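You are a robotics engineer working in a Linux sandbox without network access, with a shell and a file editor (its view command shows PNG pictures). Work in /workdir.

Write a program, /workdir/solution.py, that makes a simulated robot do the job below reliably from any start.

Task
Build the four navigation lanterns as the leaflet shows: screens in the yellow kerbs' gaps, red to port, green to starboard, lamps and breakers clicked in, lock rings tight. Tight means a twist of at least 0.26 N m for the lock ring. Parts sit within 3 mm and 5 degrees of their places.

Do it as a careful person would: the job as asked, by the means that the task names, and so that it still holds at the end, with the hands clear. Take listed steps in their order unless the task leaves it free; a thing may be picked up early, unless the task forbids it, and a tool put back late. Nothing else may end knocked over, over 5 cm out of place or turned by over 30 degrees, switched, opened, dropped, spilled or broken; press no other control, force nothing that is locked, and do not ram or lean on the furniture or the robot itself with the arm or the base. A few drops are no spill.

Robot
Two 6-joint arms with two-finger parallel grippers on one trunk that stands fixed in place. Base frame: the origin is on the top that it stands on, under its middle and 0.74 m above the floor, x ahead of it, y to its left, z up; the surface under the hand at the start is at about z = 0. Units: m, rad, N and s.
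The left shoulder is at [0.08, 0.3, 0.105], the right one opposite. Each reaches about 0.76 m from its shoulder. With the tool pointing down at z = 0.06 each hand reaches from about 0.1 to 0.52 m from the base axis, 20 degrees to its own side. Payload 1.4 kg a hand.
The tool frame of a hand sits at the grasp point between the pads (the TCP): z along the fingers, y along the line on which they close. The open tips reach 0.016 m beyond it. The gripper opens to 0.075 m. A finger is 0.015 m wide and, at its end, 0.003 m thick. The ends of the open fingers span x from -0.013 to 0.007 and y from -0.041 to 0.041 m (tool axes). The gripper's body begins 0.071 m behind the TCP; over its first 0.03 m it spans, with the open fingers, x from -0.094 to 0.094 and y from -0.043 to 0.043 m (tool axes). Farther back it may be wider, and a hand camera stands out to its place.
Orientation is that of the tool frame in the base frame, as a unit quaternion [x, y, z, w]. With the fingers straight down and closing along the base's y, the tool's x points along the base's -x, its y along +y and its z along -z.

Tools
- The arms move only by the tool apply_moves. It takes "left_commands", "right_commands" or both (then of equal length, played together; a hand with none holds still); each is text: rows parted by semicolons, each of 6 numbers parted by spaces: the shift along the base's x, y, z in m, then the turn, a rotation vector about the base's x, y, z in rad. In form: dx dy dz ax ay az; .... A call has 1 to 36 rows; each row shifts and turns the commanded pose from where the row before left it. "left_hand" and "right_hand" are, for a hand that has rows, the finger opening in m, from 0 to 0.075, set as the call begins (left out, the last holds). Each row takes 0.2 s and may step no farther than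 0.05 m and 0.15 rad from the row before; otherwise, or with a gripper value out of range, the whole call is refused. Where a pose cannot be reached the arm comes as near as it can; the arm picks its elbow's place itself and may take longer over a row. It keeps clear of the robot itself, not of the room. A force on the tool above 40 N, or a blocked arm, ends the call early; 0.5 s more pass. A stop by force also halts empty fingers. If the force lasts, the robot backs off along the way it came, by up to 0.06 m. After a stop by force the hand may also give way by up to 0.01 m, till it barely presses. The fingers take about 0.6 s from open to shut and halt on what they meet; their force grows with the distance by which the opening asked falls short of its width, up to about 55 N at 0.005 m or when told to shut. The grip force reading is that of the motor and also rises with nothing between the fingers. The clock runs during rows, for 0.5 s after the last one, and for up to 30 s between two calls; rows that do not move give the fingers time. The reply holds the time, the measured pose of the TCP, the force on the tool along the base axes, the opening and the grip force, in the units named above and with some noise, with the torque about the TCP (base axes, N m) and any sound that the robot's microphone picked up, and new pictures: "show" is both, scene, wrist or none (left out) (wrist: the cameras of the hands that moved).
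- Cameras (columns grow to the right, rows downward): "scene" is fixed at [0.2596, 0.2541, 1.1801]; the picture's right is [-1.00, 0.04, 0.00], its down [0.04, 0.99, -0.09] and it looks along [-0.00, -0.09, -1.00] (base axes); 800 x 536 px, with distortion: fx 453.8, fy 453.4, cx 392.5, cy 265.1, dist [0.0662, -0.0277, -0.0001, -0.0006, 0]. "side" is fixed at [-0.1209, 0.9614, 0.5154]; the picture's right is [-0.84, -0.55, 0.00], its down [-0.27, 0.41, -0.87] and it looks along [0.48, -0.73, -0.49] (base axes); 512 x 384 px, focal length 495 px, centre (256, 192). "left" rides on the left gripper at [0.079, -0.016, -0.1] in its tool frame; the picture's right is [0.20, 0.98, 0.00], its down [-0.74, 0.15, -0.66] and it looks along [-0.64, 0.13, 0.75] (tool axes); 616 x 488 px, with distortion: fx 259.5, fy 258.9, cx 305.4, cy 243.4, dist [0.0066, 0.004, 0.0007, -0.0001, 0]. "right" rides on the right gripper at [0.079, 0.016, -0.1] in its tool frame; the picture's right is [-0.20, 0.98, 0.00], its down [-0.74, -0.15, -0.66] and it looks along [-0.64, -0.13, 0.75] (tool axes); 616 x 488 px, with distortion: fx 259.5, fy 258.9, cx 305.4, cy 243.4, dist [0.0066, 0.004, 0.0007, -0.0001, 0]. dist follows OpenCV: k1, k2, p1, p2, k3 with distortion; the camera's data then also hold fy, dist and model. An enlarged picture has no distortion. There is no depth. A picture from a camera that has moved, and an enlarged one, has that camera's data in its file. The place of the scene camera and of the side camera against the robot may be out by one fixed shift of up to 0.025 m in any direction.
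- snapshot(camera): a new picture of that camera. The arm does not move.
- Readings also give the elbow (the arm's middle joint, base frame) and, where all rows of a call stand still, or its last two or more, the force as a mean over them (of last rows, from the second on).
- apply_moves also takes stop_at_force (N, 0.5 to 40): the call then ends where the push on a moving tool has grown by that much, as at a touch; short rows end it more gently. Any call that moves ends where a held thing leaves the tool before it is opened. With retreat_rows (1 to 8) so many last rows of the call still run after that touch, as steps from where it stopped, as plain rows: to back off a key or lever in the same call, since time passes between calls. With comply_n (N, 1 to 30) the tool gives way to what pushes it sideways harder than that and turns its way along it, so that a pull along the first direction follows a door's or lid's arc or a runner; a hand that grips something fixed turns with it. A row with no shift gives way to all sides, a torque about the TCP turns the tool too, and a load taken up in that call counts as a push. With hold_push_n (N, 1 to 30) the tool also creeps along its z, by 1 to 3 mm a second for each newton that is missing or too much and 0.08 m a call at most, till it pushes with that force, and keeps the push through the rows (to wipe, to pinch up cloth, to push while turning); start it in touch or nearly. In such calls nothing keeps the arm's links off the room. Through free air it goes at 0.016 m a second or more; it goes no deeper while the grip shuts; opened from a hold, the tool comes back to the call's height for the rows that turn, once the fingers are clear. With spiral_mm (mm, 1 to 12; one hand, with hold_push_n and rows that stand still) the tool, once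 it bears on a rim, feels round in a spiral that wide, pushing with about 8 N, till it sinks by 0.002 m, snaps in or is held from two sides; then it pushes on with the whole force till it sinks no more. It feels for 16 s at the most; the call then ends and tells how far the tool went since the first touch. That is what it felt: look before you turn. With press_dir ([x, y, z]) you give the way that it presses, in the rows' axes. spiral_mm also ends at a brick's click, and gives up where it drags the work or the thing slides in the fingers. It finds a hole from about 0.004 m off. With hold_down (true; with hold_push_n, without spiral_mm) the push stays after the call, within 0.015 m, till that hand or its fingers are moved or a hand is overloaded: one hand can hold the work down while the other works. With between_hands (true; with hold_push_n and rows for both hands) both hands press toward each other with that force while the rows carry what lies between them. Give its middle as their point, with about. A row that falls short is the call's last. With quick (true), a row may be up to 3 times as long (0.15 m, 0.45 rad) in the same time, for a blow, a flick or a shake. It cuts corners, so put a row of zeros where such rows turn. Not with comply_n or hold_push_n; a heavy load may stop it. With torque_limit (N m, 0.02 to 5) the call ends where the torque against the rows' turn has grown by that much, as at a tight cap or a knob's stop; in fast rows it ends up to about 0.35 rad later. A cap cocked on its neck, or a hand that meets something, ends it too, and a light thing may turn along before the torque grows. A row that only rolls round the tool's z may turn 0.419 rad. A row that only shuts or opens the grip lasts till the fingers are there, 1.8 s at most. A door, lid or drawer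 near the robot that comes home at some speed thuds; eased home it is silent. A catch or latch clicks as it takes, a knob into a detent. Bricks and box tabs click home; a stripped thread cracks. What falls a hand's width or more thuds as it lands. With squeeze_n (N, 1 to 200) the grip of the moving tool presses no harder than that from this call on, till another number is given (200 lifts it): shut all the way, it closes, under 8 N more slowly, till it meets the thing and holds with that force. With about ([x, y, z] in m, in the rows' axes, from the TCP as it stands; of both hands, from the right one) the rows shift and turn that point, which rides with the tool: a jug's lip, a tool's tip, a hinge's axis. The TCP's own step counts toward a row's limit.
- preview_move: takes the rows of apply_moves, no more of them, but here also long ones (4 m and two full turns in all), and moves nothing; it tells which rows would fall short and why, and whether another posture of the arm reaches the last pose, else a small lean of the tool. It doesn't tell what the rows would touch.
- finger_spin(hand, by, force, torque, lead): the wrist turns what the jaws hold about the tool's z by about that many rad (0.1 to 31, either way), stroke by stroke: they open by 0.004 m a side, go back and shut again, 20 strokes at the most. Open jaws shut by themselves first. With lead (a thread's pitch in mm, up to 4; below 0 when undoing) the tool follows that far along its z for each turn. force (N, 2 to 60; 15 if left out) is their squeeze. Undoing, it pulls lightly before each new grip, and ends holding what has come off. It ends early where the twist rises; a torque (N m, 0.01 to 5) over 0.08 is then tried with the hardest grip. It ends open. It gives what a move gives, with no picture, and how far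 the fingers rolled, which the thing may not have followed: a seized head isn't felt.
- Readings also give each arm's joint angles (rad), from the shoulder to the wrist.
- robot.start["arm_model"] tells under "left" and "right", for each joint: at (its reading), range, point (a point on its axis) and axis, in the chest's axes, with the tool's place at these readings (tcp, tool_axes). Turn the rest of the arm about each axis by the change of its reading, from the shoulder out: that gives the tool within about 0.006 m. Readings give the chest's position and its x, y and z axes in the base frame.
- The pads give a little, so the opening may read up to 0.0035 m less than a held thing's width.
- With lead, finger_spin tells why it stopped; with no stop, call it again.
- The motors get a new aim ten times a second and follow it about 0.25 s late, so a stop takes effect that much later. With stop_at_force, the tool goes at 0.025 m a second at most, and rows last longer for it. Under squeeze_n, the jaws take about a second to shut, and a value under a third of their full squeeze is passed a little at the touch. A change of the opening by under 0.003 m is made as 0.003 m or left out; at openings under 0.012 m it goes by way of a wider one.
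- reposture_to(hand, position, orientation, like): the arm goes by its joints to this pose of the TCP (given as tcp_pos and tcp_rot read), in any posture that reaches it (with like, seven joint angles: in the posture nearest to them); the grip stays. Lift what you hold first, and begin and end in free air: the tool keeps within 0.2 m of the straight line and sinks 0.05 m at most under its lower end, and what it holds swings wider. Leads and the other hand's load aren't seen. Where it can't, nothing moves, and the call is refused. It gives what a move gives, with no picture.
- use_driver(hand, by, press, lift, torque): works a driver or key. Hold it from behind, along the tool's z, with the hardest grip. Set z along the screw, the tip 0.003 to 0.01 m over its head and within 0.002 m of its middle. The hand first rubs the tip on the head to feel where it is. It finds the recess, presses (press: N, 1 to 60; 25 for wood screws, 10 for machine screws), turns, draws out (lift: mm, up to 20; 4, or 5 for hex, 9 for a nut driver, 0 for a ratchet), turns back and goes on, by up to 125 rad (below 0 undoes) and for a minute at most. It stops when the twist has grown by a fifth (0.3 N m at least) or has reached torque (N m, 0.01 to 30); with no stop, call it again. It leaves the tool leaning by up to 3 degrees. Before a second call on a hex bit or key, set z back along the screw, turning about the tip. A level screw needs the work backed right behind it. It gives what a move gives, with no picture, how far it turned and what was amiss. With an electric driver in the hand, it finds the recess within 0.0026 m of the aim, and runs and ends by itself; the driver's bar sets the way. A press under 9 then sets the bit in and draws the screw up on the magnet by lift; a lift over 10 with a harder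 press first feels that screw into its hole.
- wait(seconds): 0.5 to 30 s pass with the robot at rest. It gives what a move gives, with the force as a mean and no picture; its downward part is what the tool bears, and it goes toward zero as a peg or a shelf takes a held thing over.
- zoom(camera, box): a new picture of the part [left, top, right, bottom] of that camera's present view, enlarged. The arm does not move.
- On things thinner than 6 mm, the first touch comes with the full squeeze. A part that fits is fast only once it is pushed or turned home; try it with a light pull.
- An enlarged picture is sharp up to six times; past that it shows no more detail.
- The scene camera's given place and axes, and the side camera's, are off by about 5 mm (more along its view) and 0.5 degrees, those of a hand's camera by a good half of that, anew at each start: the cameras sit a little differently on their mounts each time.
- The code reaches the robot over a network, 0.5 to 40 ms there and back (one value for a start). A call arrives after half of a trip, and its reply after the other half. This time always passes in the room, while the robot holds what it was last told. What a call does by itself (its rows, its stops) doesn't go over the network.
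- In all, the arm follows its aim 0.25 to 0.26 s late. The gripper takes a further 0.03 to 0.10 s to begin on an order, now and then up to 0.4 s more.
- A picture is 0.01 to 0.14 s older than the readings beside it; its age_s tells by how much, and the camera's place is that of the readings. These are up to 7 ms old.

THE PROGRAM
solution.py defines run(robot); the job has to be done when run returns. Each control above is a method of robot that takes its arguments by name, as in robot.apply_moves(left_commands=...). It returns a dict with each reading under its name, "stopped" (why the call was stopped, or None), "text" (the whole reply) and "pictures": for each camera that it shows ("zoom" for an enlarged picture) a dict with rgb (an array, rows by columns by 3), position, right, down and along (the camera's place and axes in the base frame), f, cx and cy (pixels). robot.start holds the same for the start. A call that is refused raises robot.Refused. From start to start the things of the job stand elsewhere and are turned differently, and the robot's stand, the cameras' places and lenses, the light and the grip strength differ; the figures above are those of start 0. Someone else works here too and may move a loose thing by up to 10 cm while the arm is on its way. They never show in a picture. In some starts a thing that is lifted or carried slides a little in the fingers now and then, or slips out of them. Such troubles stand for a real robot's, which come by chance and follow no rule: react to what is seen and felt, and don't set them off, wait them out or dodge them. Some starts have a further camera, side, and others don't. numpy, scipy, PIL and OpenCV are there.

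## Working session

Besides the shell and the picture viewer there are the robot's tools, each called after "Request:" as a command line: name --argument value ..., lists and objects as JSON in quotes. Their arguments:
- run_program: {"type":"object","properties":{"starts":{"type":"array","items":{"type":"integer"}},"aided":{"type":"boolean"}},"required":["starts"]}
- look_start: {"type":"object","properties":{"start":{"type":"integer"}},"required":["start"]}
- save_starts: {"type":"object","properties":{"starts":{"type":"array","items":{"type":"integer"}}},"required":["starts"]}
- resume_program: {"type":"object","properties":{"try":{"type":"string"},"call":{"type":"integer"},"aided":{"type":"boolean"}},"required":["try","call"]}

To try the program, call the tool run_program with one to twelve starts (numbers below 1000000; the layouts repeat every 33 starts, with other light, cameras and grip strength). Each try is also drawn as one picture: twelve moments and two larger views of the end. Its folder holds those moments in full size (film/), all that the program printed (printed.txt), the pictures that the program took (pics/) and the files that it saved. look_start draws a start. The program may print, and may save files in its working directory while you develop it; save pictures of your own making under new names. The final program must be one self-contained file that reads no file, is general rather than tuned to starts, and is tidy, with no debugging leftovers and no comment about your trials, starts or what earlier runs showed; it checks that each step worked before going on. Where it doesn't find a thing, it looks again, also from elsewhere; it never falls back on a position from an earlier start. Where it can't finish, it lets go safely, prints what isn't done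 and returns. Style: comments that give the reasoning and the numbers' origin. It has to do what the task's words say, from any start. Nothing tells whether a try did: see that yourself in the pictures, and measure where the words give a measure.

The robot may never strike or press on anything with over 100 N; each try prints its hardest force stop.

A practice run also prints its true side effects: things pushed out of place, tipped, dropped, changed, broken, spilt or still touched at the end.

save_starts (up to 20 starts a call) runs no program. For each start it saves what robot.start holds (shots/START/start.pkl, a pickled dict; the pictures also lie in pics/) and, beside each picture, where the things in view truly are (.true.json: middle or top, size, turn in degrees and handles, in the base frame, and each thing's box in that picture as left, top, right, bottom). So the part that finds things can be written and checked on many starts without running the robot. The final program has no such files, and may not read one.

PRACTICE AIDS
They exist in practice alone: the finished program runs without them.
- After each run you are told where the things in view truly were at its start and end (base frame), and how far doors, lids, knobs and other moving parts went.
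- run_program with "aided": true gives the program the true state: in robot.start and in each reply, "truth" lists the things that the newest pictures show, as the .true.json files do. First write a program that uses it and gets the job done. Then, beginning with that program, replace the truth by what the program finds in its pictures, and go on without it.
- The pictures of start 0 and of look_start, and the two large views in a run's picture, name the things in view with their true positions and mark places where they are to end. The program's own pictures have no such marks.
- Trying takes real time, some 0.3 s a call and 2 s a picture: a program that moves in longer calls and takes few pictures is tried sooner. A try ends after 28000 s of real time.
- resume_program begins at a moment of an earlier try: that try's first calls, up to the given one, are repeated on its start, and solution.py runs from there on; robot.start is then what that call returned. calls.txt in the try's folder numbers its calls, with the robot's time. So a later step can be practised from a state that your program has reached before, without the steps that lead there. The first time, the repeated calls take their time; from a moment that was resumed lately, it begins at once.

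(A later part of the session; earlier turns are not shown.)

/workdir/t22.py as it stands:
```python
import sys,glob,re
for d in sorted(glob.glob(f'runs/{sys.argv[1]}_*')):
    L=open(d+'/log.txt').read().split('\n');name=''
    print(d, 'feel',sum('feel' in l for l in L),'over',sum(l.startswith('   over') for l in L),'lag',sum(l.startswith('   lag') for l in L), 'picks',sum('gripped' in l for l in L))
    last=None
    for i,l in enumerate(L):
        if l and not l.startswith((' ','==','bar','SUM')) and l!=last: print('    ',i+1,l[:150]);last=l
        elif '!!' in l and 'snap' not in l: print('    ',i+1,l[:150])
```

Request:
run_program --starts '[113,114,86,89,92,57,58,60,62,63,64,65]'

```text
start 113: the program ran to its end; ended at 2385 s after 1599 calls; force stops 0; side effects: none; picture: runs/025_start113/film.png
truly, at the start (base frame, m): wide light screen middle [0.453, 0.579, 0.018], turned -69.0 degrees; red lantern lens middle [0.048, 0.103, 0.025], turned 86.0 degrees; narrow light screen middle [0.384, 0.327, 0.018], turned 56.0 degrees; clear lantern lens middle [0.146, -0.19, 0.025], turned -33.0 degrees; medium light screen middle [0.627, 0.407, 0.018], turned 108.0 degrees; clear lantern lens middle [0.359, -0.047, 0.025], turned 80.0 degrees; wide light screen middle [0.406, 0.371, 0.018], turned -120.0 degrees; green lantern lens middle [0.274, -0.089, 0.025], turned 32.0 degrees; lantern lamp middle [0.302, 0.346, 0.009], turned -95.0 degrees; lock ring middle [0.477, 0.037, 0.007], turned -177.0 degrees; three amp blade breaker middle [0.127, -0.03, 0.022], turned -118.0 degrees; lantern lamp middle [0.661, 0.22, 0.009], turned -170.0 degrees; lock ring middle [0.765, 0.226, 0.007], turned 153.0 degrees; ten amp blade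 breaker middle [0.169, 0.05, 0.022], turned -118.0 degrees; lantern lamp middle [0.576, 0.203, 0.009], turned -87.0 degrees; lock ring middle [0.718, 0.421, 0.007], turned -74.0 degrees
truly, at the end (base frame, m): wide light screen middle [0.317, 0.061, 0.054], turned 79.0 degrees; red lantern lens middle [0.508, 0.248, 0.061], turned -54.0 degrees; narrow light screen middle [0.436, 0.193, 0.054], turned 136.0 degrees; clear lantern lens middle [0.381, 0.121, 0.061], turned 161.0 degrees; medium light screen middle [0.385, 0.117, 0.054], turned -46.0 degrees; clear lantern lens middle [0.444, 0.184, 0.061], turned 78.0 degrees; wide light screen middle [0.505, 0.248, 0.054], turned -169.0 degrees; green lantern lens middle [0.317, 0.056, 0.061], turned 80.0 degrees; lantern lamp middle [0.445, 0.185, 0.047], turned 81.0 degrees; lock ring middle [0.508, 0.248, 0.036], turned 127.0 degrees; three amp blade breaker middle [0.278, 0.097, 0.039], turned -138.0 degrees; lantern lamp middle [0.381, 0.121, 0.047], turned -24.0 degrees; lock ring middle [0.381, 0.121, 0.036], turned 93.0 degrees; ten amp blade breaker middle [0.405, 0.224, 0.039], turned -136.0 degrees; lantern lamp middle [0.317, 0.057, 0.047], turned 69.0 degrees; lock ring middle [0.718, 0.421, 0.007], turned -74.0 degrees
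Not done: starboard lock ring.

start 114: the program ran to its end; ended at 2339 s after 1527 calls; force stops 0; side effects: none; picture: runs/025_start114/film.png
truly, at the start (base frame, m): wide light screen middle [0.363, 0.215, 0.018], turned 103.0 degrees; red lantern lens middle [0.617, -0.36, 0.025], turned 151.0 degrees; narrow light screen middle [-0.066, 0.086, 0.018], turned 58.0 degrees; clear lantern lens middle [0.648, -0.247, 0.025], turned 50.0 degrees; medium light screen middle [0.531, -0.074, 0.018], turned -44.0 degrees; clear lantern lens middle [0.59, -0.182, 0.025], turned -59.0 degrees; wide light screen middle [0.196, -0.165, 0.018], turned -103.0 degrees; green lantern lens middle [0.779, -0.224, 0.025], turned -147.0 degrees; lantern lamp middle [0.29, 0.045, 0.009], turned 79.0 degrees; lock ring middle [0.414, -0.032, 0.007], turned -37.0 degrees; three amp blade breaker middle [0.422, -0.462, 0.022], turned -21.0 degrees; lantern lamp middle [0.294, 0.149, 0.009], turned -84.0 degrees; lock ring middle [0.137, 0.129, 0.007], turned -1.0 degrees; ten amp blade breaker middle [0.337, -0.431, 0.022], turned -21.0 degrees; lantern lamp middle [0.0, 0.175, 0.009], turned 131.0 degrees; lock ring middle [0.221, 0.351, 0.007], turned 100.0 degrees
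truly, at the end (base frame, m): wide light screen middle [0.505, -0.247, 0.054], turned 168.0 degrees; red lantern lens middle [0.317, -0.057, 0.061], turned 57.0 degrees; clear lantern lens middle [0.445, -0.184, 0.061], turned 109.0 degrees; medium light screen middle [0.449, -0.181, 0.054], turned 45.0 degrees; clear lantern lens middle [0.382, -0.121, 0.061], turned -43.0 degrees; wide light screen middle [0.318, -0.061, 0.054], turned -79.0 degrees; green lantern lens middle [0.509, -0.248, 0.061], turned -159.0 degrees; lantern lamp middle [0.445, -0.185, 0.047], turned -86.0 degrees; lock ring middle [0.317, -0.057, 0.036], turned -91.0 degrees; three amp blade breaker middle [0.469, -0.288, 0.039], turned 134.0 degrees; lantern lamp middle [0.381, -0.121, 0.047], turned 55.0 degrees; lock ring middle [0.381, -0.121, 0.036], turned 32.0 degrees; ten amp blade breaker middle [0.342, -0.161, 0.039], turned 134.0 degrees; lantern lamp middle [0.317, -0.057, 0.047], turned 41.0 degrees; lock ring middle [0.508, -0.248, 0.036], turned -62.0 degrees; five amp blade breaker middle [0.405, -0.224, 0.039], turned 135.0 degrees
All four lanterns are built.

start 86: the program ran to its end; ended at 1987 s after 1364 calls; force stops 0; side effects: none; picture: runs/025_start86/film.png
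truly, at the start (base frame, m): wide light screen middle [0.113, 0.065, 0.018], turned -172.0 degrees; red lantern lens middle [0.443, -0.4, 0.025], turned -170.0 degrees; narrow light screen middle [0.398, -0.028, 0.018], turned 18.0 degrees; clear lantern lens middle [0.464, -0.227, 0.025], turned -103.0 degrees; medium light screen middle [0.456, -0.3, 0.018], turned -18.0 degrees; clear lantern lens middle [0.13, -0.371, 0.025], turned 10.0 degrees; wide light screen middle [0.364, 0.319, 0.018], turned -161.0 degrees; green lantern lens middle [0.515, -0.56, 0.025], turned 18.0 degrees; lantern lamp middle [0.075, -0.132, 0.009], turned 44.0 degrees; lock ring middle [0.154, -0.225, 0.007], turned -102.0 degrees; three amp blade breaker middle [0.296, -0.614, 0.022], turned -70.0 degrees; lantern lamp middle [0.142, 0.132, 0.009], turned -12.0 degrees; lock ring middle [0.33, 0.09, 0.007], turned -78.0 degrees; ten amp blade breaker middle [0.265, -0.529, 0.022], turned -70.0 degrees; lantern lamp middle [0.453, -0.117, 0.009], turned -137.0 degrees; lock ring middle [0.438, 0.127, 0.007], turned -147.0 degrees
truly, at the end (base frame, m): wide light screen middle [0.333, -0.119, 0.054], turned -124.0 degrees; red lantern lens middle [0.335, -0.115, 0.061], turned -100.0 degrees; narrow light screen middle [0.323, -0.205, 0.054], turned -180.0 degrees; clear lantern lens middle [0.334, -0.205, 0.061], turned -178.0 degrees; medium light screen middle [0.339, -0.296, 0.054], turned 0.0 degrees; clear lantern lens middle [0.334, -0.295, 0.061], turned -94.0 degrees; green lantern lens middle [0.334, -0.385, 0.061], turned 36.0 degrees; lantern lamp middle [0.334, -0.385, 0.047], turned -78.0 degrees; lock ring middle [0.334, -0.295, 0.036], turned -126.0 degrees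; three amp blade breaker middle [0.278, -0.385, 0.039], turned -92.0 degrees; lantern lamp middle [0.334, -0.205, 0.047], turned 14.0 degrees; lock ring middle [0.334, -0.115, 0.036], turned -46.0 degrees; ten amp blade breaker middle [0.278, -0.205, 0.039], turned -90.0 degrees; lantern lamp middle [0.334, -0.115, 0.047], turned 35.0 degrees; lock ring middle [0.334, -0.385, 0.036], turned -113.0 degrees; five amp blade breaker middle [0.278, -0.295, 0.039], turned -91.0 degrees
All four lanterns are built.

start 89: the program ran to its end; ended at 2162 s after 1421 calls; force stops 0; side effects: none; picture: runs/025_start89/film.png
truly, at the start (base frame, m): wide light screen middle [0.26, 0.768, 0.018], turned 80.0 degrees; red lantern lens middle [0.467, -0.095, 0.025], turned 155.0 degrees; narrow light screen middle [0.489, 0.714, 0.018], turned -36.0 degrees; clear lantern lens middle [0.337, -0.211, 0.025], turned -156.0 degrees; medium light screen middle [0.429, 0.27, 0.018], turned -86.0 degrees; clear lantern lens middle [0.125, -0.126, 0.025], turned 110.0 degrees; wide light screen middle [0.144, 0.362, 0.018], turned -13.0 degrees; green lantern lens middle [0.439, 0.159, 0.025], turned 137.0 degrees; lantern lamp middle [0.043, 0.556, 0.009], turned -8.0 degrees; lock ring middle [0.422, 0.34, 0.007], turned 164.0 degrees; three amp blade breaker middle [0.243, -0.085, 0.022], turned -96.0 degrees; lantern lamp middle [0.365, 0.712, 0.009], turned 153.0 degrees; lock ring middle [0.097, 0.71, 0.007], turned -129.0 degrees; ten amp blade breaker middle [0.253, 0.005, 0.022], turned -96.0 degrees; lantern lamp middle [0.199, 0.329, 0.009], turned 157.0 degrees; lock ring middle [0.484, 0.636, 0.007], turned 39.0 degrees
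truly, at the end (base frame, m): wide light screen middle [0.333, 0.382, 0.054], turned -123.0 degrees; red lantern lens middle [0.334, 0.385, 0.061], turned -104.0 degrees; narrow light screen middle [0.323, 0.294, 0.054], turned -180.0 degrees; clear lantern lens middle [0.334, 0.205, 0.061], turned -37.0 degrees; medium light screen middle [0.339, 0.204, 0.054], turned 0.0 degrees; clear lantern lens middle [0.334, 0.295, 0.061], turned -144.0 degrees; wide light screen middle [0.129, 0.34, 0.018], turned -12.0 degrees; green lantern lens middle [0.439, 0.159, 0.025], turned 137.0 degrees; lantern lamp middle [0.334, 0.385, 0.047], turned 85.0 degrees; lock ring middle [0.334, 0.385, 0.036], turned -177.0 degrees; three amp blade breaker middle [0.278, 0.115, 0.039], turned -90.0 degrees; lantern lamp middle [0.334, 0.205, 0.047], turned 115.0 degrees; lock ring middle [0.334, 0.205, 0.036], turned 115.0 degrees; ten amp blade breaker middle [0.278, 0.295, 0.039], turned -91.0 degrees; lantern lamp middle [0.334, 0.115, 0.047], turned -179.0 degrees; lock ring middle [0.484, 0.636, 0.007], turned 39.0 degrees
Not done: starboard wide screen, starboard lens, starboard lock ring.

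start 92: the program ran to its end; ended at 2024 s after 1341 calls; force stops 0; side effects: none; picture: runs/025_start92/film.png
truly, at the start (base frame, m): wide light screen middle [0.198, -0.239, 0.018], turned -84.0 degrees; red lantern lens middle [0.464, -0.723, 0.025], turned 105.0 degrees; narrow light screen middle [0.306, 0.179, 0.018], turned -88.0 degrees; clear lantern lens middle [0.167, -0.402, 0.025], turned -101.0 degrees; medium light screen middle [0.455, -0.276, 0.018], turned -113.0 degrees; clear lantern lens middle [0.519, -0.56, 0.025], turned -4.0 degrees; wide light screen middle [0.102, -0.15, 0.018], turned -19.0 degrees; green lantern lens middle [0.41, -0.558, 0.025], turned 41.0 degrees; lantern lamp middle [0.221, -0.076, 0.009], turned 131.0 degrees; lock ring middle [0.334, 0.013, 0.007], turned 16.0 degrees; three amp blade breaker middle [0.141, -0.565, 0.022], turned -70.0 degrees; lantern lamp middle [0.441, -0.075, 0.009], turned 157.0 degrees; lock ring middle [0.435, -0.181, 0.007], turned -162.0 degrees; ten amp blade breaker middle [0.11, -0.481, 0.022], turned -70.0 degrees; lantern lamp middle [0.472, 0.03, 0.009], turned -88.0 degrees; lock ring middle [0.501, 0.133, 0.007], turned 56.0 degrees
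truly, at the end (base frame, m): wide light screen middle [0.332, -0.119, 0.054], turned -124.0 degrees; red lantern lens middle [0.335, -0.115, 0.061], turned -154.0 degrees; narrow light screen middle [0.324, -0.205, 0.054], turned 180.0 degrees; clear lantern lens middle [0.334, -0.205, 0.061], turned -25.0 degrees; medium light screen middle [0.339, -0.296, 0.054], turned 0.0 degrees; clear lantern lens middle [0.334, -0.296, 0.061], turned 25.0 degrees; green lantern lens middle [0.334, -0.385, 0.061], turned 105.0 degrees; lantern lamp middle [0.334, -0.385, 0.047], turned 121.0 degrees; lock ring middle [0.334, -0.115, 0.036], turned -23.0 degrees; three amp blade breaker middle [0.278, -0.385, 0.039], turned -90.0 degrees; lantern lamp middle [0.334, -0.295, 0.047], turned 146.0 degrees; lock ring middle [0.334, -0.205, 0.036], turned 112.0 degrees; ten amp blade breaker middle [0.278, -0.205, 0.039], turned 90.0 degrees; lantern lamp middle [0.334, -0.115, 0.047], turned -93.0 degrees; lock ring middle [0.334, -0.385, 0.036], turned 118.0 degrees; five amp blade breaker middle [0.278, -0.295, 0.039], turned 91.0 degrees
All four lanterns are built.

start 57: the program ran to its end; ended at 1986 s after 1328 calls; force stops 0; side effects: none; picture: runs/025_start57/film.png
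truly, at the start (base frame, m): wide light screen middle [0.419, 0.002, 0.018], turned 35.0 degrees; red lantern lens middle [0.303, -0.629, 0.025], turned -42.0 degrees; narrow light screen middle [0.098, 0.1, 0.018], turned 117.0 degrees; clear lantern lens middle [0.551, -0.552, 0.025], turned 77.0 degrees; medium light screen middle [0.416, -0.172, 0.018], turned 103.0 degrees; clear lantern lens middle [0.355, -0.405, 0.025], turned 119.0 degrees; wide light screen middle [0.301, 0.289, 0.018], turned -169.0 degrees; green lantern lens middle [0.432, -0.315, 0.025], turned 102.0 degrees; lantern lamp middle [0.165, 0.104, 0.009], turned 103.0 degrees; lock ring middle [0.432, 0.083, 0.007], turned -32.0 degrees; three amp blade breaker middle [0.156, -0.459, 0.022], turned -119.0 degrees; lantern lamp middle [0.493, 0.262, 0.009], turned 168.0 degrees; lock ring middle [0.449, 0.423, 0.007], turned -36.0 degrees; ten amp blade breaker middle [0.2, -0.38, 0.022], turned -119.0 degrees; lantern lamp middle [0.169, -0.184, 0.009], turned -153.0 degrees; lock ring middle [0.377, 0.251, 0.007], turned -130.0 degrees
truly, at the end (base frame, m): wide light screen middle [0.332, -0.018, 0.054], turned -124.0 degrees; red lantern lens middle [0.334, -0.015, 0.061], turned 73.0 degrees; clear lantern lens middle [0.334, -0.195, 0.061], turned 135.0 degrees; medium light screen middle [0.339, -0.196, 0.054], turned 0.0 degrees; clear lantern lens middle [0.333, -0.105, 0.061], turned 131.0 degrees; wide light screen middle [0.332, -0.282, 0.054], turned 124.0 degrees; green lantern lens middle [0.334, -0.284, 0.061], turned 135.0 degrees; lantern lamp middle [0.334, -0.105, 0.047], turned 163.0 degrees; lock ring middle [0.334, -0.015, 0.036], turned -26.0 degrees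; three amp blade breaker middle [0.278, -0.015, 0.039], turned -90.0 degrees; lantern lamp middle [0.334, -0.195, 0.047], turned 129.0 degrees; lock ring middle [0.334, -0.285, 0.036], turned 134.0 degrees; ten amp blade breaker middle [0.278, -0.105, 0.039], turned 89.0 degrees; lantern lamp middle [0.334, -0.285, 0.047], turned 94.0 degrees; lock ring middle [0.334, -0.105, 0.036], turned 128.0 degrees; five amp blade breaker middle [0.278, -0.195, 0.039], turned -90.0 degrees
All four lanterns are built.

start 58: the program ran to its end; ended at 2236 s after 1517 calls; force stops 0; side effects: none; picture: runs/025_start58/film.png
truly, at the start (base frame, m): wide light screen middle [0.396, 0.294, 0.018], turned -82.0 degrees; red lantern lens middle [0.437, -0.256, 0.025], turned -99.0 degrees; narrow light screen middle [0.411, 0.118, 0.018], turned -158.0 degrees; clear lantern lens middle [0.179, -0.086, 0.025], turned 174.0 degrees; medium light screen middle [0.541, 0.218, 0.018], turned 82.0 degrees; clear lantern lens middle [0.051, -0.459, 0.025], turned 96.0 degrees; wide light screen middle [0.334, 0.064, 0.018], turned 43.0 degrees; green lantern lens middle [0.433, -0.38, 0.025], turned -135.0 degrees; lantern lamp middle [0.203, -0.011, 0.009], turned -108.0 degrees; lock ring middle [0.429, -0.051, 0.007], turned -37.0 degrees; three amp blade breaker middle [0.308, -0.521, 0.022], turned -103.0 degrees; lantern lamp middle [0.436, 0.059, 0.009], turned -82.0 degrees; lock ring middle [0.407, 0.204, 0.007], turned -28.0 degrees; ten amp blade breaker middle [0.329, -0.433, 0.022], turned -103.0 degrees; lantern lamp middle [0.32, 0.132, 0.009], turned -99.0 degrees; lock ring middle [0.178, 0.34, 0.007], turned 151.0 degrees
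truly, at the end (base frame, m): wide light screen middle [0.332, -0.283, 0.054], turned 124.0 degrees; red lantern lens middle [0.334, -0.015, 0.061], turned -44.0 degrees; narrow light screen middle [0.324, -0.104, 0.054], turned -180.0 degrees; clear lantern lens middle [0.334, -0.105, 0.061], turned 115.0 degrees; medium light screen middle [0.339, -0.196, 0.054], turned 0.0 degrees; clear lantern lens middle [0.334, -0.196, 0.061], turned -144.0 degrees; wide light screen middle [0.333, -0.018, 0.054], turned -125.0 degrees; green lantern lens middle [0.335, -0.285, 0.061], turned -90.0 degrees; lantern lamp middle [0.334, -0.015, 0.047], turned 109.0 degrees; lock ring middle [0.334, -0.015, 0.036], turned 58.0 degrees; three amp blade breaker middle [0.278, -0.285, 0.039], turned -91.0 degrees; lantern lamp middle [0.334, -0.105, 0.047], turned 118.0 degrees; lock ring middle [0.334, -0.195, 0.036], turned -158.0 degrees; ten amp blade breaker middle [0.278, -0.105, 0.039], turned -92.0 degrees; lantern lamp middle [0.334, -0.285, 0.047], turned 64.0 degrees; lock ring middle [0.334, -0.285, 0.036], turned -68.0 degrees
All four lanterns are built.

start 60: the program ran to its end; ended at 2047 s after 1367 calls; force stops 0; side effects: none; picture: runs/025_start60/film.png
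truly, at the start (base frame, m): wide light screen middle [0.14, -0.197, 0.018], turned -66.0 degrees; red lantern lens middle [0.142, -0.474, 0.025], turned -106.0 degrees; narrow light screen middle [0.174, 0.183, 0.018], turned -64.0 degrees; clear lantern lens middle [0.431, -0.119, 0.025], turned 164.0 degrees; medium light screen middle [0.471, 0.124, 0.018], turned 108.0 degrees; clear lantern lens middle [0.506, -0.452, 0.025], turned 173.0 degrees; wide light screen middle [0.269, 0.369, 0.018], turned 172.0 degrees; green lantern lens middle [0.382, -0.378, 0.025], turned -152.0 degrees; lantern lamp middle [0.483, 0.001, 0.009], turned -90.0 degrees; lock ring middle [0.372, 0.123, 0.007], turned 173.0 degrees; three amp blade breaker middle [0.265, -0.479, 0.022], turned -69.0 degrees; lantern lamp middle [0.22, -0.106, 0.009], turned -124.0 degrees; lock ring middle [0.391, 0.217, 0.007], turned 42.0 degrees; ten amp blade breaker middle [0.234, -0.394, 0.022], turned -69.0 degrees; lantern lamp middle [0.081, 0.082, 0.009], turned -34.0 degrees; lock ring middle [0.561, 0.241, 0.007], turned -165.0 degrees
truly, at the end (base frame, m): wide light screen middle [0.332, -0.232, 0.054], turned 123.0 degrees; red lantern lens middle [0.334, 0.035, 0.061], turned 35.0 degrees; narrow light screen middle [0.324, -0.055, 0.054], turned 179.0 degrees; clear lantern lens middle [0.334, -0.055, 0.061], turned 133.0 degrees; medium light screen middle [0.34, -0.145, 0.054], turned 0.0 degrees; clear lantern lens middle [0.335, -0.145, 0.061], turned -173.0 degrees; wide light screen middle [0.332, 0.031, 0.054], turned -124.0 degrees; green lantern lens middle [0.335, -0.235, 0.061], turned -103.0 degrees; lantern lamp middle [0.334, -0.235, 0.047], turned 77.0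 degrees; lock ring middle [0.334, 0.035, 0.036], turned 162.0 degrees; three amp blade breaker middle [0.278, -0.235, 0.039], turned -92.0 degrees; lantern lamp middle [0.334, -0.145, 0.047], turned 174.0 degrees; lock ring middle [0.334, -0.055, 0.036], turned -12.0 degrees; ten amp blade breaker middle [0.278, -0.055, 0.039], turned -90.0 degrees; lantern lamp middle [0.334, -0.055, 0.047], turned 119.0 degrees; lock ring middle [0.334, -0.235, 0.036], turned 153.0 degrees
All four lanterns are built.

start 62: the program ran to its end; ended at 2028 s after 1360 calls; force stops 0; side effects: none; picture: runs/025_start62/film.png
truly, at the start (base frame, m): wide light screen middle [0.44, 0.098, 0.018], turned 63.0 degrees; red lantern lens middle [0.106, -0.059, 0.025], turned -152.0 degrees; narrow light screen middle [0.439, 0.26, 0.018], turned 180.0 degrees; clear lantern lens middle [0.127, 0.067, 0.025], turned -128.0 degrees; medium light screen middle [0.473, 0.337, 0.018], turned -137.0 degrees; clear lantern lens middle [0.403, -0.14, 0.025], turned 90.0 degrees; wide light screen middle [0.198, 0.224, 0.018], turned 29.0 degrees; green lantern lens middle [0.448, 0.002, 0.025], turned -44.0 degrees; lantern lamp middle [0.132, 0.167, 0.009], turned 107.0 degrees; lock ring middle [0.372, 0.512, 0.007], turned -24.0 degrees; three amp blade breaker middle [0.279, -0.315, 0.022], turned -122.0 degrees; lantern lamp middle [0.178, 0.324, 0.009], turned -74.0 degrees; lock ring middle [0.395, 0.389, 0.007], turned 4.0 degrees; ten amp blade breaker middle [0.327, -0.239, 0.022], turned -122.0 degrees; lantern lamp middle [0.29, 0.56, 0.009], turned -126.0 degrees; lock ring middle [0.483, 0.494, 0.007], turned -21.0 degrees
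truly, at the end (base frame, m): wide light screen middle [0.332, -0.083, 0.054], turned 123.0 degrees; red lantern lens middle [0.334, 0.185, 0.061], turned -110.0 degrees; narrow light screen middle [0.323, 0.094, 0.054], turned 178.0 degrees; clear lantern lens middle [0.334, 0.095, 0.061], turned -53.0 degrees; medium light screen middle [0.339, 0.004, 0.054], turned 0.0 degrees; clear lantern lens middle [0.334, 0.005, 0.061], turned 90.0 degrees; wide light screen middle [0.332, 0.181, 0.054], turned -124.0 degrees; green lantern lens middle [0.334, -0.085, 0.061], turned -27.0 degrees; lantern lamp middle [0.334, 0.005, 0.047], turned -60.0 degrees; lock ring middle [0.334, 0.095, 0.036], turned -66.0 degrees; three amp blade breaker middle [0.278, 0.185, 0.039], turned 90.0 degrees; lantern lamp middle [0.334, -0.085, 0.047], turned -87.0 degrees; lock ring middle [0.334, 0.185, 0.036], turned -36.0 degrees; ten amp blade breaker middle [0.278, 0.095, 0.039], turned -90.0 degrees; lantern lamp middle [0.334, 0.185, 0.047], turned 53.0 degrees; lock ring middle [0.334, -0.085, 0.036], turned 29.0 degrees
All four lanterns are built.

start 63: the program ran to its end; ended at 1982 s after 1337 calls; force stops 0; side effects: none; picture: runs/025_start63/film.png
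truly, at the start (base frame, m): wide light screen middle [0.338, 0.121, 0.018], turned 13.0 degrees; red lantern lens middle [0.557, -0.584, 0.025], turned 118.0 degrees; narrow light screen middle [0.168, 0.226, 0.018], turned 128.0 degrees; clear lantern lens middle [0.177, -0.48, 0.025], turned 102.0 degrees; medium light screen middle [0.437, -0.157, 0.018], turned -133.0 degrees; clear lantern lens middle [0.433, -0.463, 0.025], turned 69.0 degrees; wide light screen middle [0.455, 0.031, 0.018], turned 56.0 degrees; green lantern lens middle [0.09, -0.529, 0.025], turned 20.0 degrees; lantern lamp middle [0.074, -0.122, 0.009], turned 41.0 degrees; lock ring middle [0.371, 0.242, 0.007], turned -137.0 degrees; three amp blade breaker middle [0.321, -0.61, 0.022], turned -92.0 degrees; lantern lamp middle [0.148, 0.008, 0.009], turned -48.0 degrees; lock ring middle [0.421, 0.105, 0.007], turned -66.0 degrees; ten amp blade breaker middle [0.324, -0.52, 0.022], turned -92.0 degrees; lantern lamp middle [0.172, -0.168, 0.009], turned -126.0 degrees; lock ring middle [0.564, 0.165, 0.007], turned -13.0 degrees
truly, at the end (base frame, m): wide light screen middle [0.333, -0.118, 0.054], turned -125.0 degrees; red lantern lens middle [0.334, -0.115, 0.061], turned -171.0 degrees; narrow light screen middle [0.323, -0.205, 0.054], turned 180.0 degrees; clear lantern lens middle [0.334, -0.296, 0.061], turned 161.0 degrees; medium light screen middle [0.34, -0.295, 0.054], turned 0.0 degrees; clear lantern lens middle [0.334, -0.205, 0.061], turned 99.0 degrees; wide light screen middle [0.332, -0.382, 0.054], turned 124.0 degrees; green lantern lens middle [0.334, -0.384, 0.061], turned 144.0 degrees; lantern lamp middle [0.334, -0.295, 0.047], turned 146.0 degrees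; lock ring middle [0.334, -0.295, 0.036], turned 76.0 degrees; three amp blade breaker middle [0.278, -0.385, 0.039], turned -89.0 degrees; lantern lamp middle [0.334, -0.205, 0.047], turned 99.0 degrees; lock ring middle [0.334, -0.115, 0.036], turned 179.0 degrees; ten amp blade breaker middle [0.278, -0.205, 0.039], turned -91.0 degrees; lantern lamp middle [0.334, -0.385, 0.047], turned -158.0 degrees; lock ring middle [0.334, -0.385, 0.036], turned 158.0 degrees
All four lanterns are built.

start 64: the program ran to its end; ended at 2185 s after 1523 calls; force stops 0; side effects: none; picture: runs/025_start64/film.png
truly, at the start (base frame, m): wide light screen middle [0.442, 0.401, 0.018], turned -59.0 degrees; red lantern lens middle [0.385, -0.425, 0.025], turned 160.0 degrees; narrow light screen middle [0.228, 0.362, 0.018], turned -156.0 degrees; clear lantern lens middle [0.188, -0.349, 0.025], turned 147.0 degrees; medium light screen middle [0.463, -0.155, 0.018], turned 178.0 degrees; clear lantern lens middle [0.114, -0.437, 0.025], turned -13.0 degrees; wide light screen middle [0.433, 0.238, 0.018], turned -101.0 degrees; green lantern lens middle [0.472, -0.343, 0.025], turned -3.0 degrees; lantern lamp middle [0.489, 0.129, 0.009], turned -162.0 degrees; lock ring middle [0.43, 0.019, 0.007], turned -78.0 degrees; three amp blade breaker middle [0.261, -0.481, 0.022], turned -88.0 degrees; lantern lamp middle [0.154, 0.124, 0.009], turned 159.0 degrees; lock ring middle [0.042, 0.113, 0.007], turned -73.0 degrees; ten amp blade breaker middle [0.259, -0.391, 0.022], turned -88.0 degrees; lantern lamp middle [0.139, -0.006, 0.009], turned 104.0 degrees; lock ring middle [0.365, 0.139, 0.007], turned -24.0 degrees
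truly, at the end (base frame, m): wide light screen middle [0.332, -0.283, 0.054], turned 123.0 degrees; red lantern lens middle [0.333, -0.015, 0.061], turned -132.0 degrees; narrow light screen middle [0.324, -0.105, 0.054], turned 180.0 degrees; clear lantern lens middle [0.333, -0.105, 0.061], turned -154.0 degrees; medium light screen middle [0.339, -0.196, 0.054], turned 0.0 degrees; clear lantern lens middle [0.334, -0.195, 0.061], turned 77.0 degrees; wide light screen middle [0.332, -0.018, 0.054], turned -124.0 degrees; green lantern lens middle [0.334, -0.285, 0.061], turned 91.0 degrees; lantern lamp middle [0.334, -0.195, 0.047], turned 95.0 degrees; lock ring middle [0.334, -0.195, 0.036], turned 77.0 degrees; three amp blade breaker middle [0.278, -0.285, 0.039], turned -90.0 degrees; lantern lamp middle [0.334, -0.105, 0.047], turned 135.0 degrees; lock ring middle [0.334, -0.285, 0.036], turned 172.0 degrees; ten amp blade breaker middle [0.278, -0.105, 0.039], turned -88.0 degrees; lock ring middle [0.334, -0.015, 0.036], turned -18.0 degrees; five amp blade breaker middle [0.278, -0.195, 0.039], turned -91.0 degrees
All four lanterns are built.

start 65: the program ran to its end; ended at 2099 s after 1427 calls; force stops 0; side effects: none; picture: runs/025_start65/film.png
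truly, at the start (base frame, m): wide light screen middle [0.118, 0.692, 0.018], turned -32.0 degrees; red lantern lens middle [0.411, -0.047, 0.025], turned -45.0 degrees; narrow light screen middle [0.345, 0.794, 0.018], turned 145.0 degrees; clear lantern lens middle [0.432, 0.046, 0.025], turned 117.0 degrees; medium light screen middle [0.192, 0.249, 0.018], turned 17.0 degrees; clear lantern lens middle [0.287, -0.013, 0.025], turned -57.0 degrees; wide light screen middle [0.066, 0.458, 0.018], turned -7.0 degrees; green lantern lens middle [0.455, 0.149, 0.025], turned 154.0 degrees; lantern lamp middle [0.562, 0.548, 0.009], turned 168.0 degrees; lock ring middle [0.147, 0.385, 0.007], turned 115.0 degrees; three amp blade breaker middle [0.2, -0.142, 0.022], turned -87.0 degrees; lantern lamp middle [0.465, 0.636, 0.009], turned 110.0 degrees; lock ring middle [0.467, 0.423, 0.007], turned 31.0 degrees; ten amp blade breaker middle [0.196, -0.052, 0.022], turned -87.0 degrees; lantern lamp middle [0.311, 0.498, 0.009], turned -21.0 degrees; lock ring middle [0.394, 0.551, 0.007], turned 53.0 degrees
truly, at the end (base frame, m): wide light screen middle [0.332, 0.381, 0.054], turned -124.0 degrees; red lantern lens middle [0.334, 0.384, 0.061], turned 10.0 degrees; narrow light screen middle [0.323, 0.294, 0.054], turned -180.0 degrees; clear lantern lens middle [0.334, 0.205, 0.061], turned 146.0 degrees; medium light screen middle [0.339, 0.204, 0.054], turned 0.0 degrees; clear lantern lens middle [0.334, 0.294, 0.061], turned -13.0 degrees; wide light screen middle [0.331, 0.118, 0.054], turned 123.0 degrees; green lantern lens middle [0.334, 0.114, 0.061], turned 97.0 degrees; lantern lamp middle [0.334, 0.385, 0.047], turned -119.0 degrees; lock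 ring middle [0.334, 0.205, 0.036], turned 30.0 degrees; three amp blade breaker middle [0.278, 0.115, 0.039], turned 90.0 degrees; lantern lamp middle [0.334, 0.205, 0.047], turned -43.0 degrees; lock ring middle [0.334, 0.385, 0.036], turned 3.0 degrees; ten amp blade breaker middle [0.278, 0.295, 0.039], turned -92.0 degrees; lantern lamp middle [0.334, 0.295, 0.047], turned 88.0 degrees; lock ring middle [0.334, 0.295, 0.036], turned -63.0 degrees
All four lanterns are built.
```

```bash
cd /workdir && mkdir -p src_025 && cp src/* src_025/ && python t22.py 025
```

```text
runs/025_start113 feel 18 over 21 lag 21 picks 30
     64 port lamp: the part does not click in
     223 gone: ('red breaker', array([0.2, 0.0, 0.0]))
     325 gone: ('orange breaker', array([ 0.1, -0.1,  0.0]))
     534 starboard lock ring: the left arm does not reach that far
     658 Not done: starboard lock ring.
runs/025_start114 feel 8 over 21 lag 17 picks 31
     53 port lamp: the white lamp is not where it was
     292 starboard lens: the green lens is not where it was
     640 All four lanterns are built.
runs/025_start57 feel 6 over 21 lag 13 picks 29
     596 All four lanterns are built.
runs/025_start58 feel 9 over 20 lag 2 picks 32
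     145 starboard lamp: the white lamp is not where it was
     210 stern medium screen: the grey medium screen lies beyond the reach of that grip
     632 All four lanterns are built.
runs/025_start60 feel 14 over 20 lag 3 picks 26
     41 gone: ('white lamp', array([ 0.2, -0.1,  0.0]))
     108 gone: ('orange breaker', array([ 0.3, -0.5,  0.0]))
     578 All four lanterns are built.
runs/025_start62 feel 11 over 20 lag 5 picks 26
     72 masthead lamp: the white lamp is not where it was
     504 port breaker: the purple breaker lies beyond the reach of that grip
     581 All four lanterns are built.
runs/025_start63 feel 5 over 20 lag 5 picks 31
     164 masthead narrow screen: the blue narrow screen lies beyond the reach of that grip
     590 All four lanterns are built.
runs/025_start64 feel 7 over 20 lag 4 picks 30
     148 starboard lamp: the white lamp is not where it was
     616 All four lanterns are built.
runs/025_start65 feel 5 over 20 lag 7 picks 27
     31 gone: ('white lamp', array([0.6, 0.5, 0.0]))
     37 port lamp: the white lamp is not where it was
     52 gone: ('white lamp', array([0.6, 0.5, 0.0]))
     225 starboard wide screen: the black wide screen is not where it was
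     606 All four lanterns are built.
runs/025_start86 feel 5 over 20 lag 6 picks 30
     589 All four lanterns are built.
runs/025_start89 feel 2 over 17 lag 3 picks 27
     70 masthead lamp: the white lamp is not where it was
     217 starboard wide screen: the fingers came down on something at the black wide screen
     555 Not done: starboard wide screen, starboard lens, starboard lock ring.
runs/025_start92 feel 18 over 22 lag 6 picks 28
     120 stern lamp: the part does not click in
     607 All four lanterns are built.
```

```bash
cd /workdir && sed -n 520,575p runs/025_start113/log.txt | cut -c1-260; echo ......; sed -n 195,240p runs/025_start89/log.txt | cut -c1-260
```

```text
   turn 640 0.08 [-1.7  0.5 -1.7  0.7  0.7  0.2] [3.5, -2.7, 2.3] 0.057
   turn 660 0.11 [-2.0  0.5 -1.9  0.9  0.5  0.6] [-3.6, 0.8, -0.2] 0.057
   turn 680 0.14 [-1.5  1.5 -1.9  1.0  0.2  0.4] [-1.5, -0.5, 0.1] 0.057
   turn 700 0.02 [-0.9  1.8 -2.1  1.0 -0.1  0.4] [-3.4, 1.0, -0.8] 0.057
   turn 720 0.07 [-0.3  2.0 -2.5  0.8 -0.1  0.1] [-7.7, 1.6, 0.2] 0.057
   turn 740 0.49 [-2.0 -0.1 -1.5  0.3  0.8  2.9] [4.7, -3.4, 2.7] 0.057
   turn 744 0.43 [-1.1 -0.7 -2.2  0.5  0.7  2.7] [1.4, 0.2, 2.4] 0.057
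   turn 748 0.66 [-1.2 -0.9 -2.2  0.5  0.8  4.1] [1.3, -3.3, 3.4] 0.057
   seated #163 c1092 0.79 187 [-0.6 -0.4  0.7 -1.5 -1.1 -0.0] [0.79, 0.79, 0.78]
== starboard lock ring t=1864 cpu=194
   rake 5.9 left [695.6 413.3  16.2 601.3 331.4  19.9] [46.0 42.0 38.0 34.0 30.0 26.0 22.0] [  6.2  62.9  51.0  23.6   2.1 -85.3]
   lag left [-0.2 -1.9  7.0 -0.4 -0.9 -0.1]
   locate #164 c1096 0.85 282 [ 2.2  0.3 -0.3  0.1 -0.2  0.5] 
   rake 10.0 left [697.8 413.6  15.9 603.5 331.7  19.6] [46.0 42.0 38.0 34.0 30.0 26.0 22.0] [15.3 63.6 49.6 24.2 -4.5 88.3]
starboard lock ring: the left arm does not reach that far
   lag left [ -1.6   0.2 -12.6  -0.1   0.9  -0.0]
   lag left [-0.2  1.1  6.6  0.3  0.4 -0.4]
   survey #165 c1112 scene 20 20 []
== starboard lock ring t=1892 cpu=203
   rake 5.9 left [695.6 413.3  16.2 601.3 331.4  19.9] [46.0 42.0 38.0 34.0 30.0 26.0 22.0] [  6.3  62.9  51.0  23.5   2.1 -85.3]
   lag left [-1.9  0.7  6.6 -0.4  0.0  0.1]
   locate #166 c1118 0.86 270 [ 3.0 -1.4 -0.5  0.1 -0.2 -0.0] 
   rake 11.4 left [690.5 410.5  19.2 573.9 367.6  22.5] [42.0 38.0 34.0 30.0 26.0 22.0 18.0] [15.1 64.5 44.3 32.6 -4.2 88.1]
starboard lock ring: the left arm does not reach that far
   lag left [  0.3   0.4 -12.1   0.0   0.8  -0.1]
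   lag left [ 1.6  0.1  8.5  0.0  0.4 -0.2]
   survey #167 c1135 scene 20 20 []
== starboard lock ring t=1928 cpu=212
   rake 5.9 left [695.6 413.3  16.2 601.3 331.4  19.9] [46.0 42.0 38.0 34.0 30.0 26.0 22.0] [  6.3  62.9  51.0  23.5   2.1 -85.3]
   lag left [-0.4 -0.9  8.8 -0.2 -0.7 -0.2]
   locate #168 c1142 0.87 275 [ 2.6 -1.3 -0.6  0.1 -0.2  0.2] 
   rake 28.3 left [690.1 410.6  19.1 573.5 367.7  22.4] [42.0 38.0 34.0 30.0 26.0 22.0 18.0] [15.2 64.4 44.6 32.4 -4.2 88.1]
starboard lock ring: the left arm does not reach that far
   survey #169 c1157 scene 20 20 []
== starboard lock ring t=1964 cpu=220
   rake 5.9 left [694.9 413.1  16.2 600.6 331.2  19.9] [46.0 42.0 38.0 34.0 30.0 26.0 22.0] [  6.2  62.6  51.5  23.3   2.1 -85.3]
   locate #170 c1163 0.87 266 [ 3.5 -1.1 -0.6  0.0 -0.2  0.1] 
   rake 12.1 left [690.3 410.5  19.1 617.7 384.0  21.1] [42.0 42.0 38.0 34.0 34.0 30.0 30.0] [15.2 64.5 44.4 32.5 -4.2 88.1]
starboard lock ring: the left arm does not reach that far
   survey #171 c1178 scene 20 20 []
== starboard lock ring t=1998 cpu=229
   rake 5.9 left [695.6 413.3  16.2 601.3 331.4  19.9] [46.0 42.0 38.0 34.0 30.0 26.0 22.0] [  6.3  62.9  51.0  23.5   2.1 -85.3]
   locate #172 c1184 0.83 254 [ 2.9 -1.6 -0.4  0.1 -0.1 -0.0] 
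   rake 10.4 left [698.5 411.7  15.8 604.3 329.8  19.5] [46.0 42.0 38.0 34.0 30.0 26.0 22.0] [15.1 63.7 49.3 24.3 -4.5 88.3]
starboard lock ring: the left arm does not reach that far
   survey #173 c1199 scene 20 20 []
== starboard lock ring t=2033 cpu=238
   rake 5.9 left [694.9 413.1  16.2 600.6 331.2  19.9] [46.0 42.0 38.0 34.0 30.0 26.0 22.0] [  6.2  62.6  51.5  23.3   2.1 -85.3]
   locate #174 c1205 0.89 261 [ 3.7 -1.7 -0.4  0.0 -0.1 -0.0] 
   rake 10.6 left [698.6 411.4  15.8 604.3 329.5  19.5] [46.0 42.0 38.0 34.0 30.0 26.0 22.0] [15.1 63.7 49.3 24.3 -4.5 88.3]
starboard lock ring: the left arm does not reach that far
   survey #175 c1220 scene 20 20 []
== starboard lock ring t=2068 cpu=247
   rake 5.9 left [694.9 413.1  16.2 600.6 331.2  19.9] [46.0 42.0 38.0 34.0 30.0 26.0 22.0] [  6.2  62.6  51.5  23.3   2.1 -85.3]
   locate #176 c1226 0.85 248 [ 2.7 -1.3 -0.0  0.1  0.1  0.0] 
   rake 8.3 left [697.6 411.8  16.2 603.3 329.8  19.9] [46.0 42.0 38.0 34.0 30.0 26.0 22.0] [15.2 63.4 49.9 24.1 -4.5 88.3]
......
   sight #90 c497 0.89 429 [ 0.2  0.9 -0.4 -0.1  0.0  0.2] 
   hold #91 c498 0.95 89 [-0.0  0.0  0.1  0.0  0.0  0.1] 
   in seat [-1.1 -1.6  0.3 -0.3  0.3 -0.5]
   seated #92 c502 0.98 138 [-2.0 -0.8  0.9  0.1 -0.2 -0.5] [0.74, 0.64, 0.98]
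== stern medium screen t=958 cpu=245
   grey medium screen 0.93 [450.3 266.0  18.0] [('L', 0, 0, 34, 0.0, 7.0, 355, 200)]
   locate #93 c506 0.96 220 [-1.1 -1.6 -0.5  0.1 -0.1  4.1] 
   at grip [-0.8 -0.4 -1.1 -0.2  0.0 -0.2]
   gripped 32.9 of 33.7 14.5
   hold #94 c513 0.91 176 [ 0.1  0.5 -0.3 -0.2  0.1 -0.9] 
   sight #95 c515 0.87 521 [ 0.1 -0.4 -0.3 -0.1  0.2 -0.2] 
   over [ 0.0 -0.1  0.2 -0.1 -0.2 -0.2]
   down 0.4 [-0.2 -0.7  1.9 -0.0 -0.1 -0.2]
   down -3.0 [-0.1 -0.7  0.2 -0.0 -0.1 -0.2]
   sight #96 c523 0.9 444 [-0.1 -0.1 -0.5  0.0 -0.0  0.1] 
   hold #97 c524 0.89 158 [-0.1  0.0  0.1  0.1 -0.2 -0.1] 
   in seat [ 0.3 -1.0  0.2 -0.1 -0.3 -0.2]
   seated #98 c528 0.94 203 [-0.2  0.2  0.9  0.1 -0.2 -0.2] [0.94, 0.94, 0.94]
== starboard wide screen t=991 cpu=246
   black wide screen 0.93 [164.8 358.6  18.0] [('L', 15, 15, 7, 2.0, 12.2, 193, 38), ('L', 0, 0, 34, 0.0, 7.2, 355, 110)]
   locate #99 c532 0.98 196 [ 0.4 -2.1 -1.8 -0.3 -0.3  2.2] 
   at grip [ 0.1  0.5  6.2  0.1 -0.3 -0.2]
starboard wide screen: the fingers came down on something at the black wide screen
   survey #100 c550 scene 20 20 []
== starboard wide screen t=1023 cpu=269
   black wide screen 0.93 [164.8 358.6  18.0] [('L', 20, 20, 7, 2.0, 13.8, 186, 38), ('L', 0, 0, 34, 0.0, 7.2, 355, 110)]
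   locate #101 c553 0.86 216 [ 0.0 -1.3 -1.8 -0.0 -0.1  1.7] 
   at grip [ 0.0  0.8  6.6 -0.2 -0.1 -0.3]
starboard wide screen: the fingers came down on something at the black wide screen
   survey #102 c571 scene 20 20 []
== starboard wide screen t=1065 cpu=291
   black wide screen 0.92 [164.8 358.6  18.0] [('L', 30, 30, 7, 2.0, 13.2, 175, 509), ('L', 0, 0, 34, 0.0, 8.2, 355, 110)]
   locate #103 c574 0.9 170 [ 0.3 -2.3 -1.1 -0.2 -0.2  2.1] 
   at grip [-2.4 -2.9  9.1 -1.3  1.0 -0.0]
starboard wide screen: the fingers came down on something at the black wide screen
   survey #104 c592 scene 20 20 []
== starboard wide screen t=1104 cpu=314
   black wide screen 0.92 [162.3 355.1  18.0] [('L', 40, 40, 7, 2.0, 14.4, 128, 67), ('L', 6, 6, 34, 0.0, 7.6, 355, 110)]
   locate #105 c595 0.91 178 [ 1.0 -2.7 -1.2 -0.3 -0.2  2.1] 
   at grip [-2.5 -6.7 11.7 -2.8  0.9  0.3]
starboard wide screen: the fingers came down on something at the black wide screen
   survey #106 c613 scene 20 20 []
== starboard wide screen t=1141 cpu=337
   black wide screen 0.92 [160.6 347.2  18.0] [('L', 35, 35, 7, 2.0, 20.8, 178, 505), ('L', 0, 0, 34, 0.0, 8.2, 355, 110)]
   locate #107 c616 0.9 183 [ 0.4 -0.1 -1.4  0.1 -0.2  2.8] 
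   at grip [-4.1  2.6 10.1  1.1  2.2 -0.7]
```

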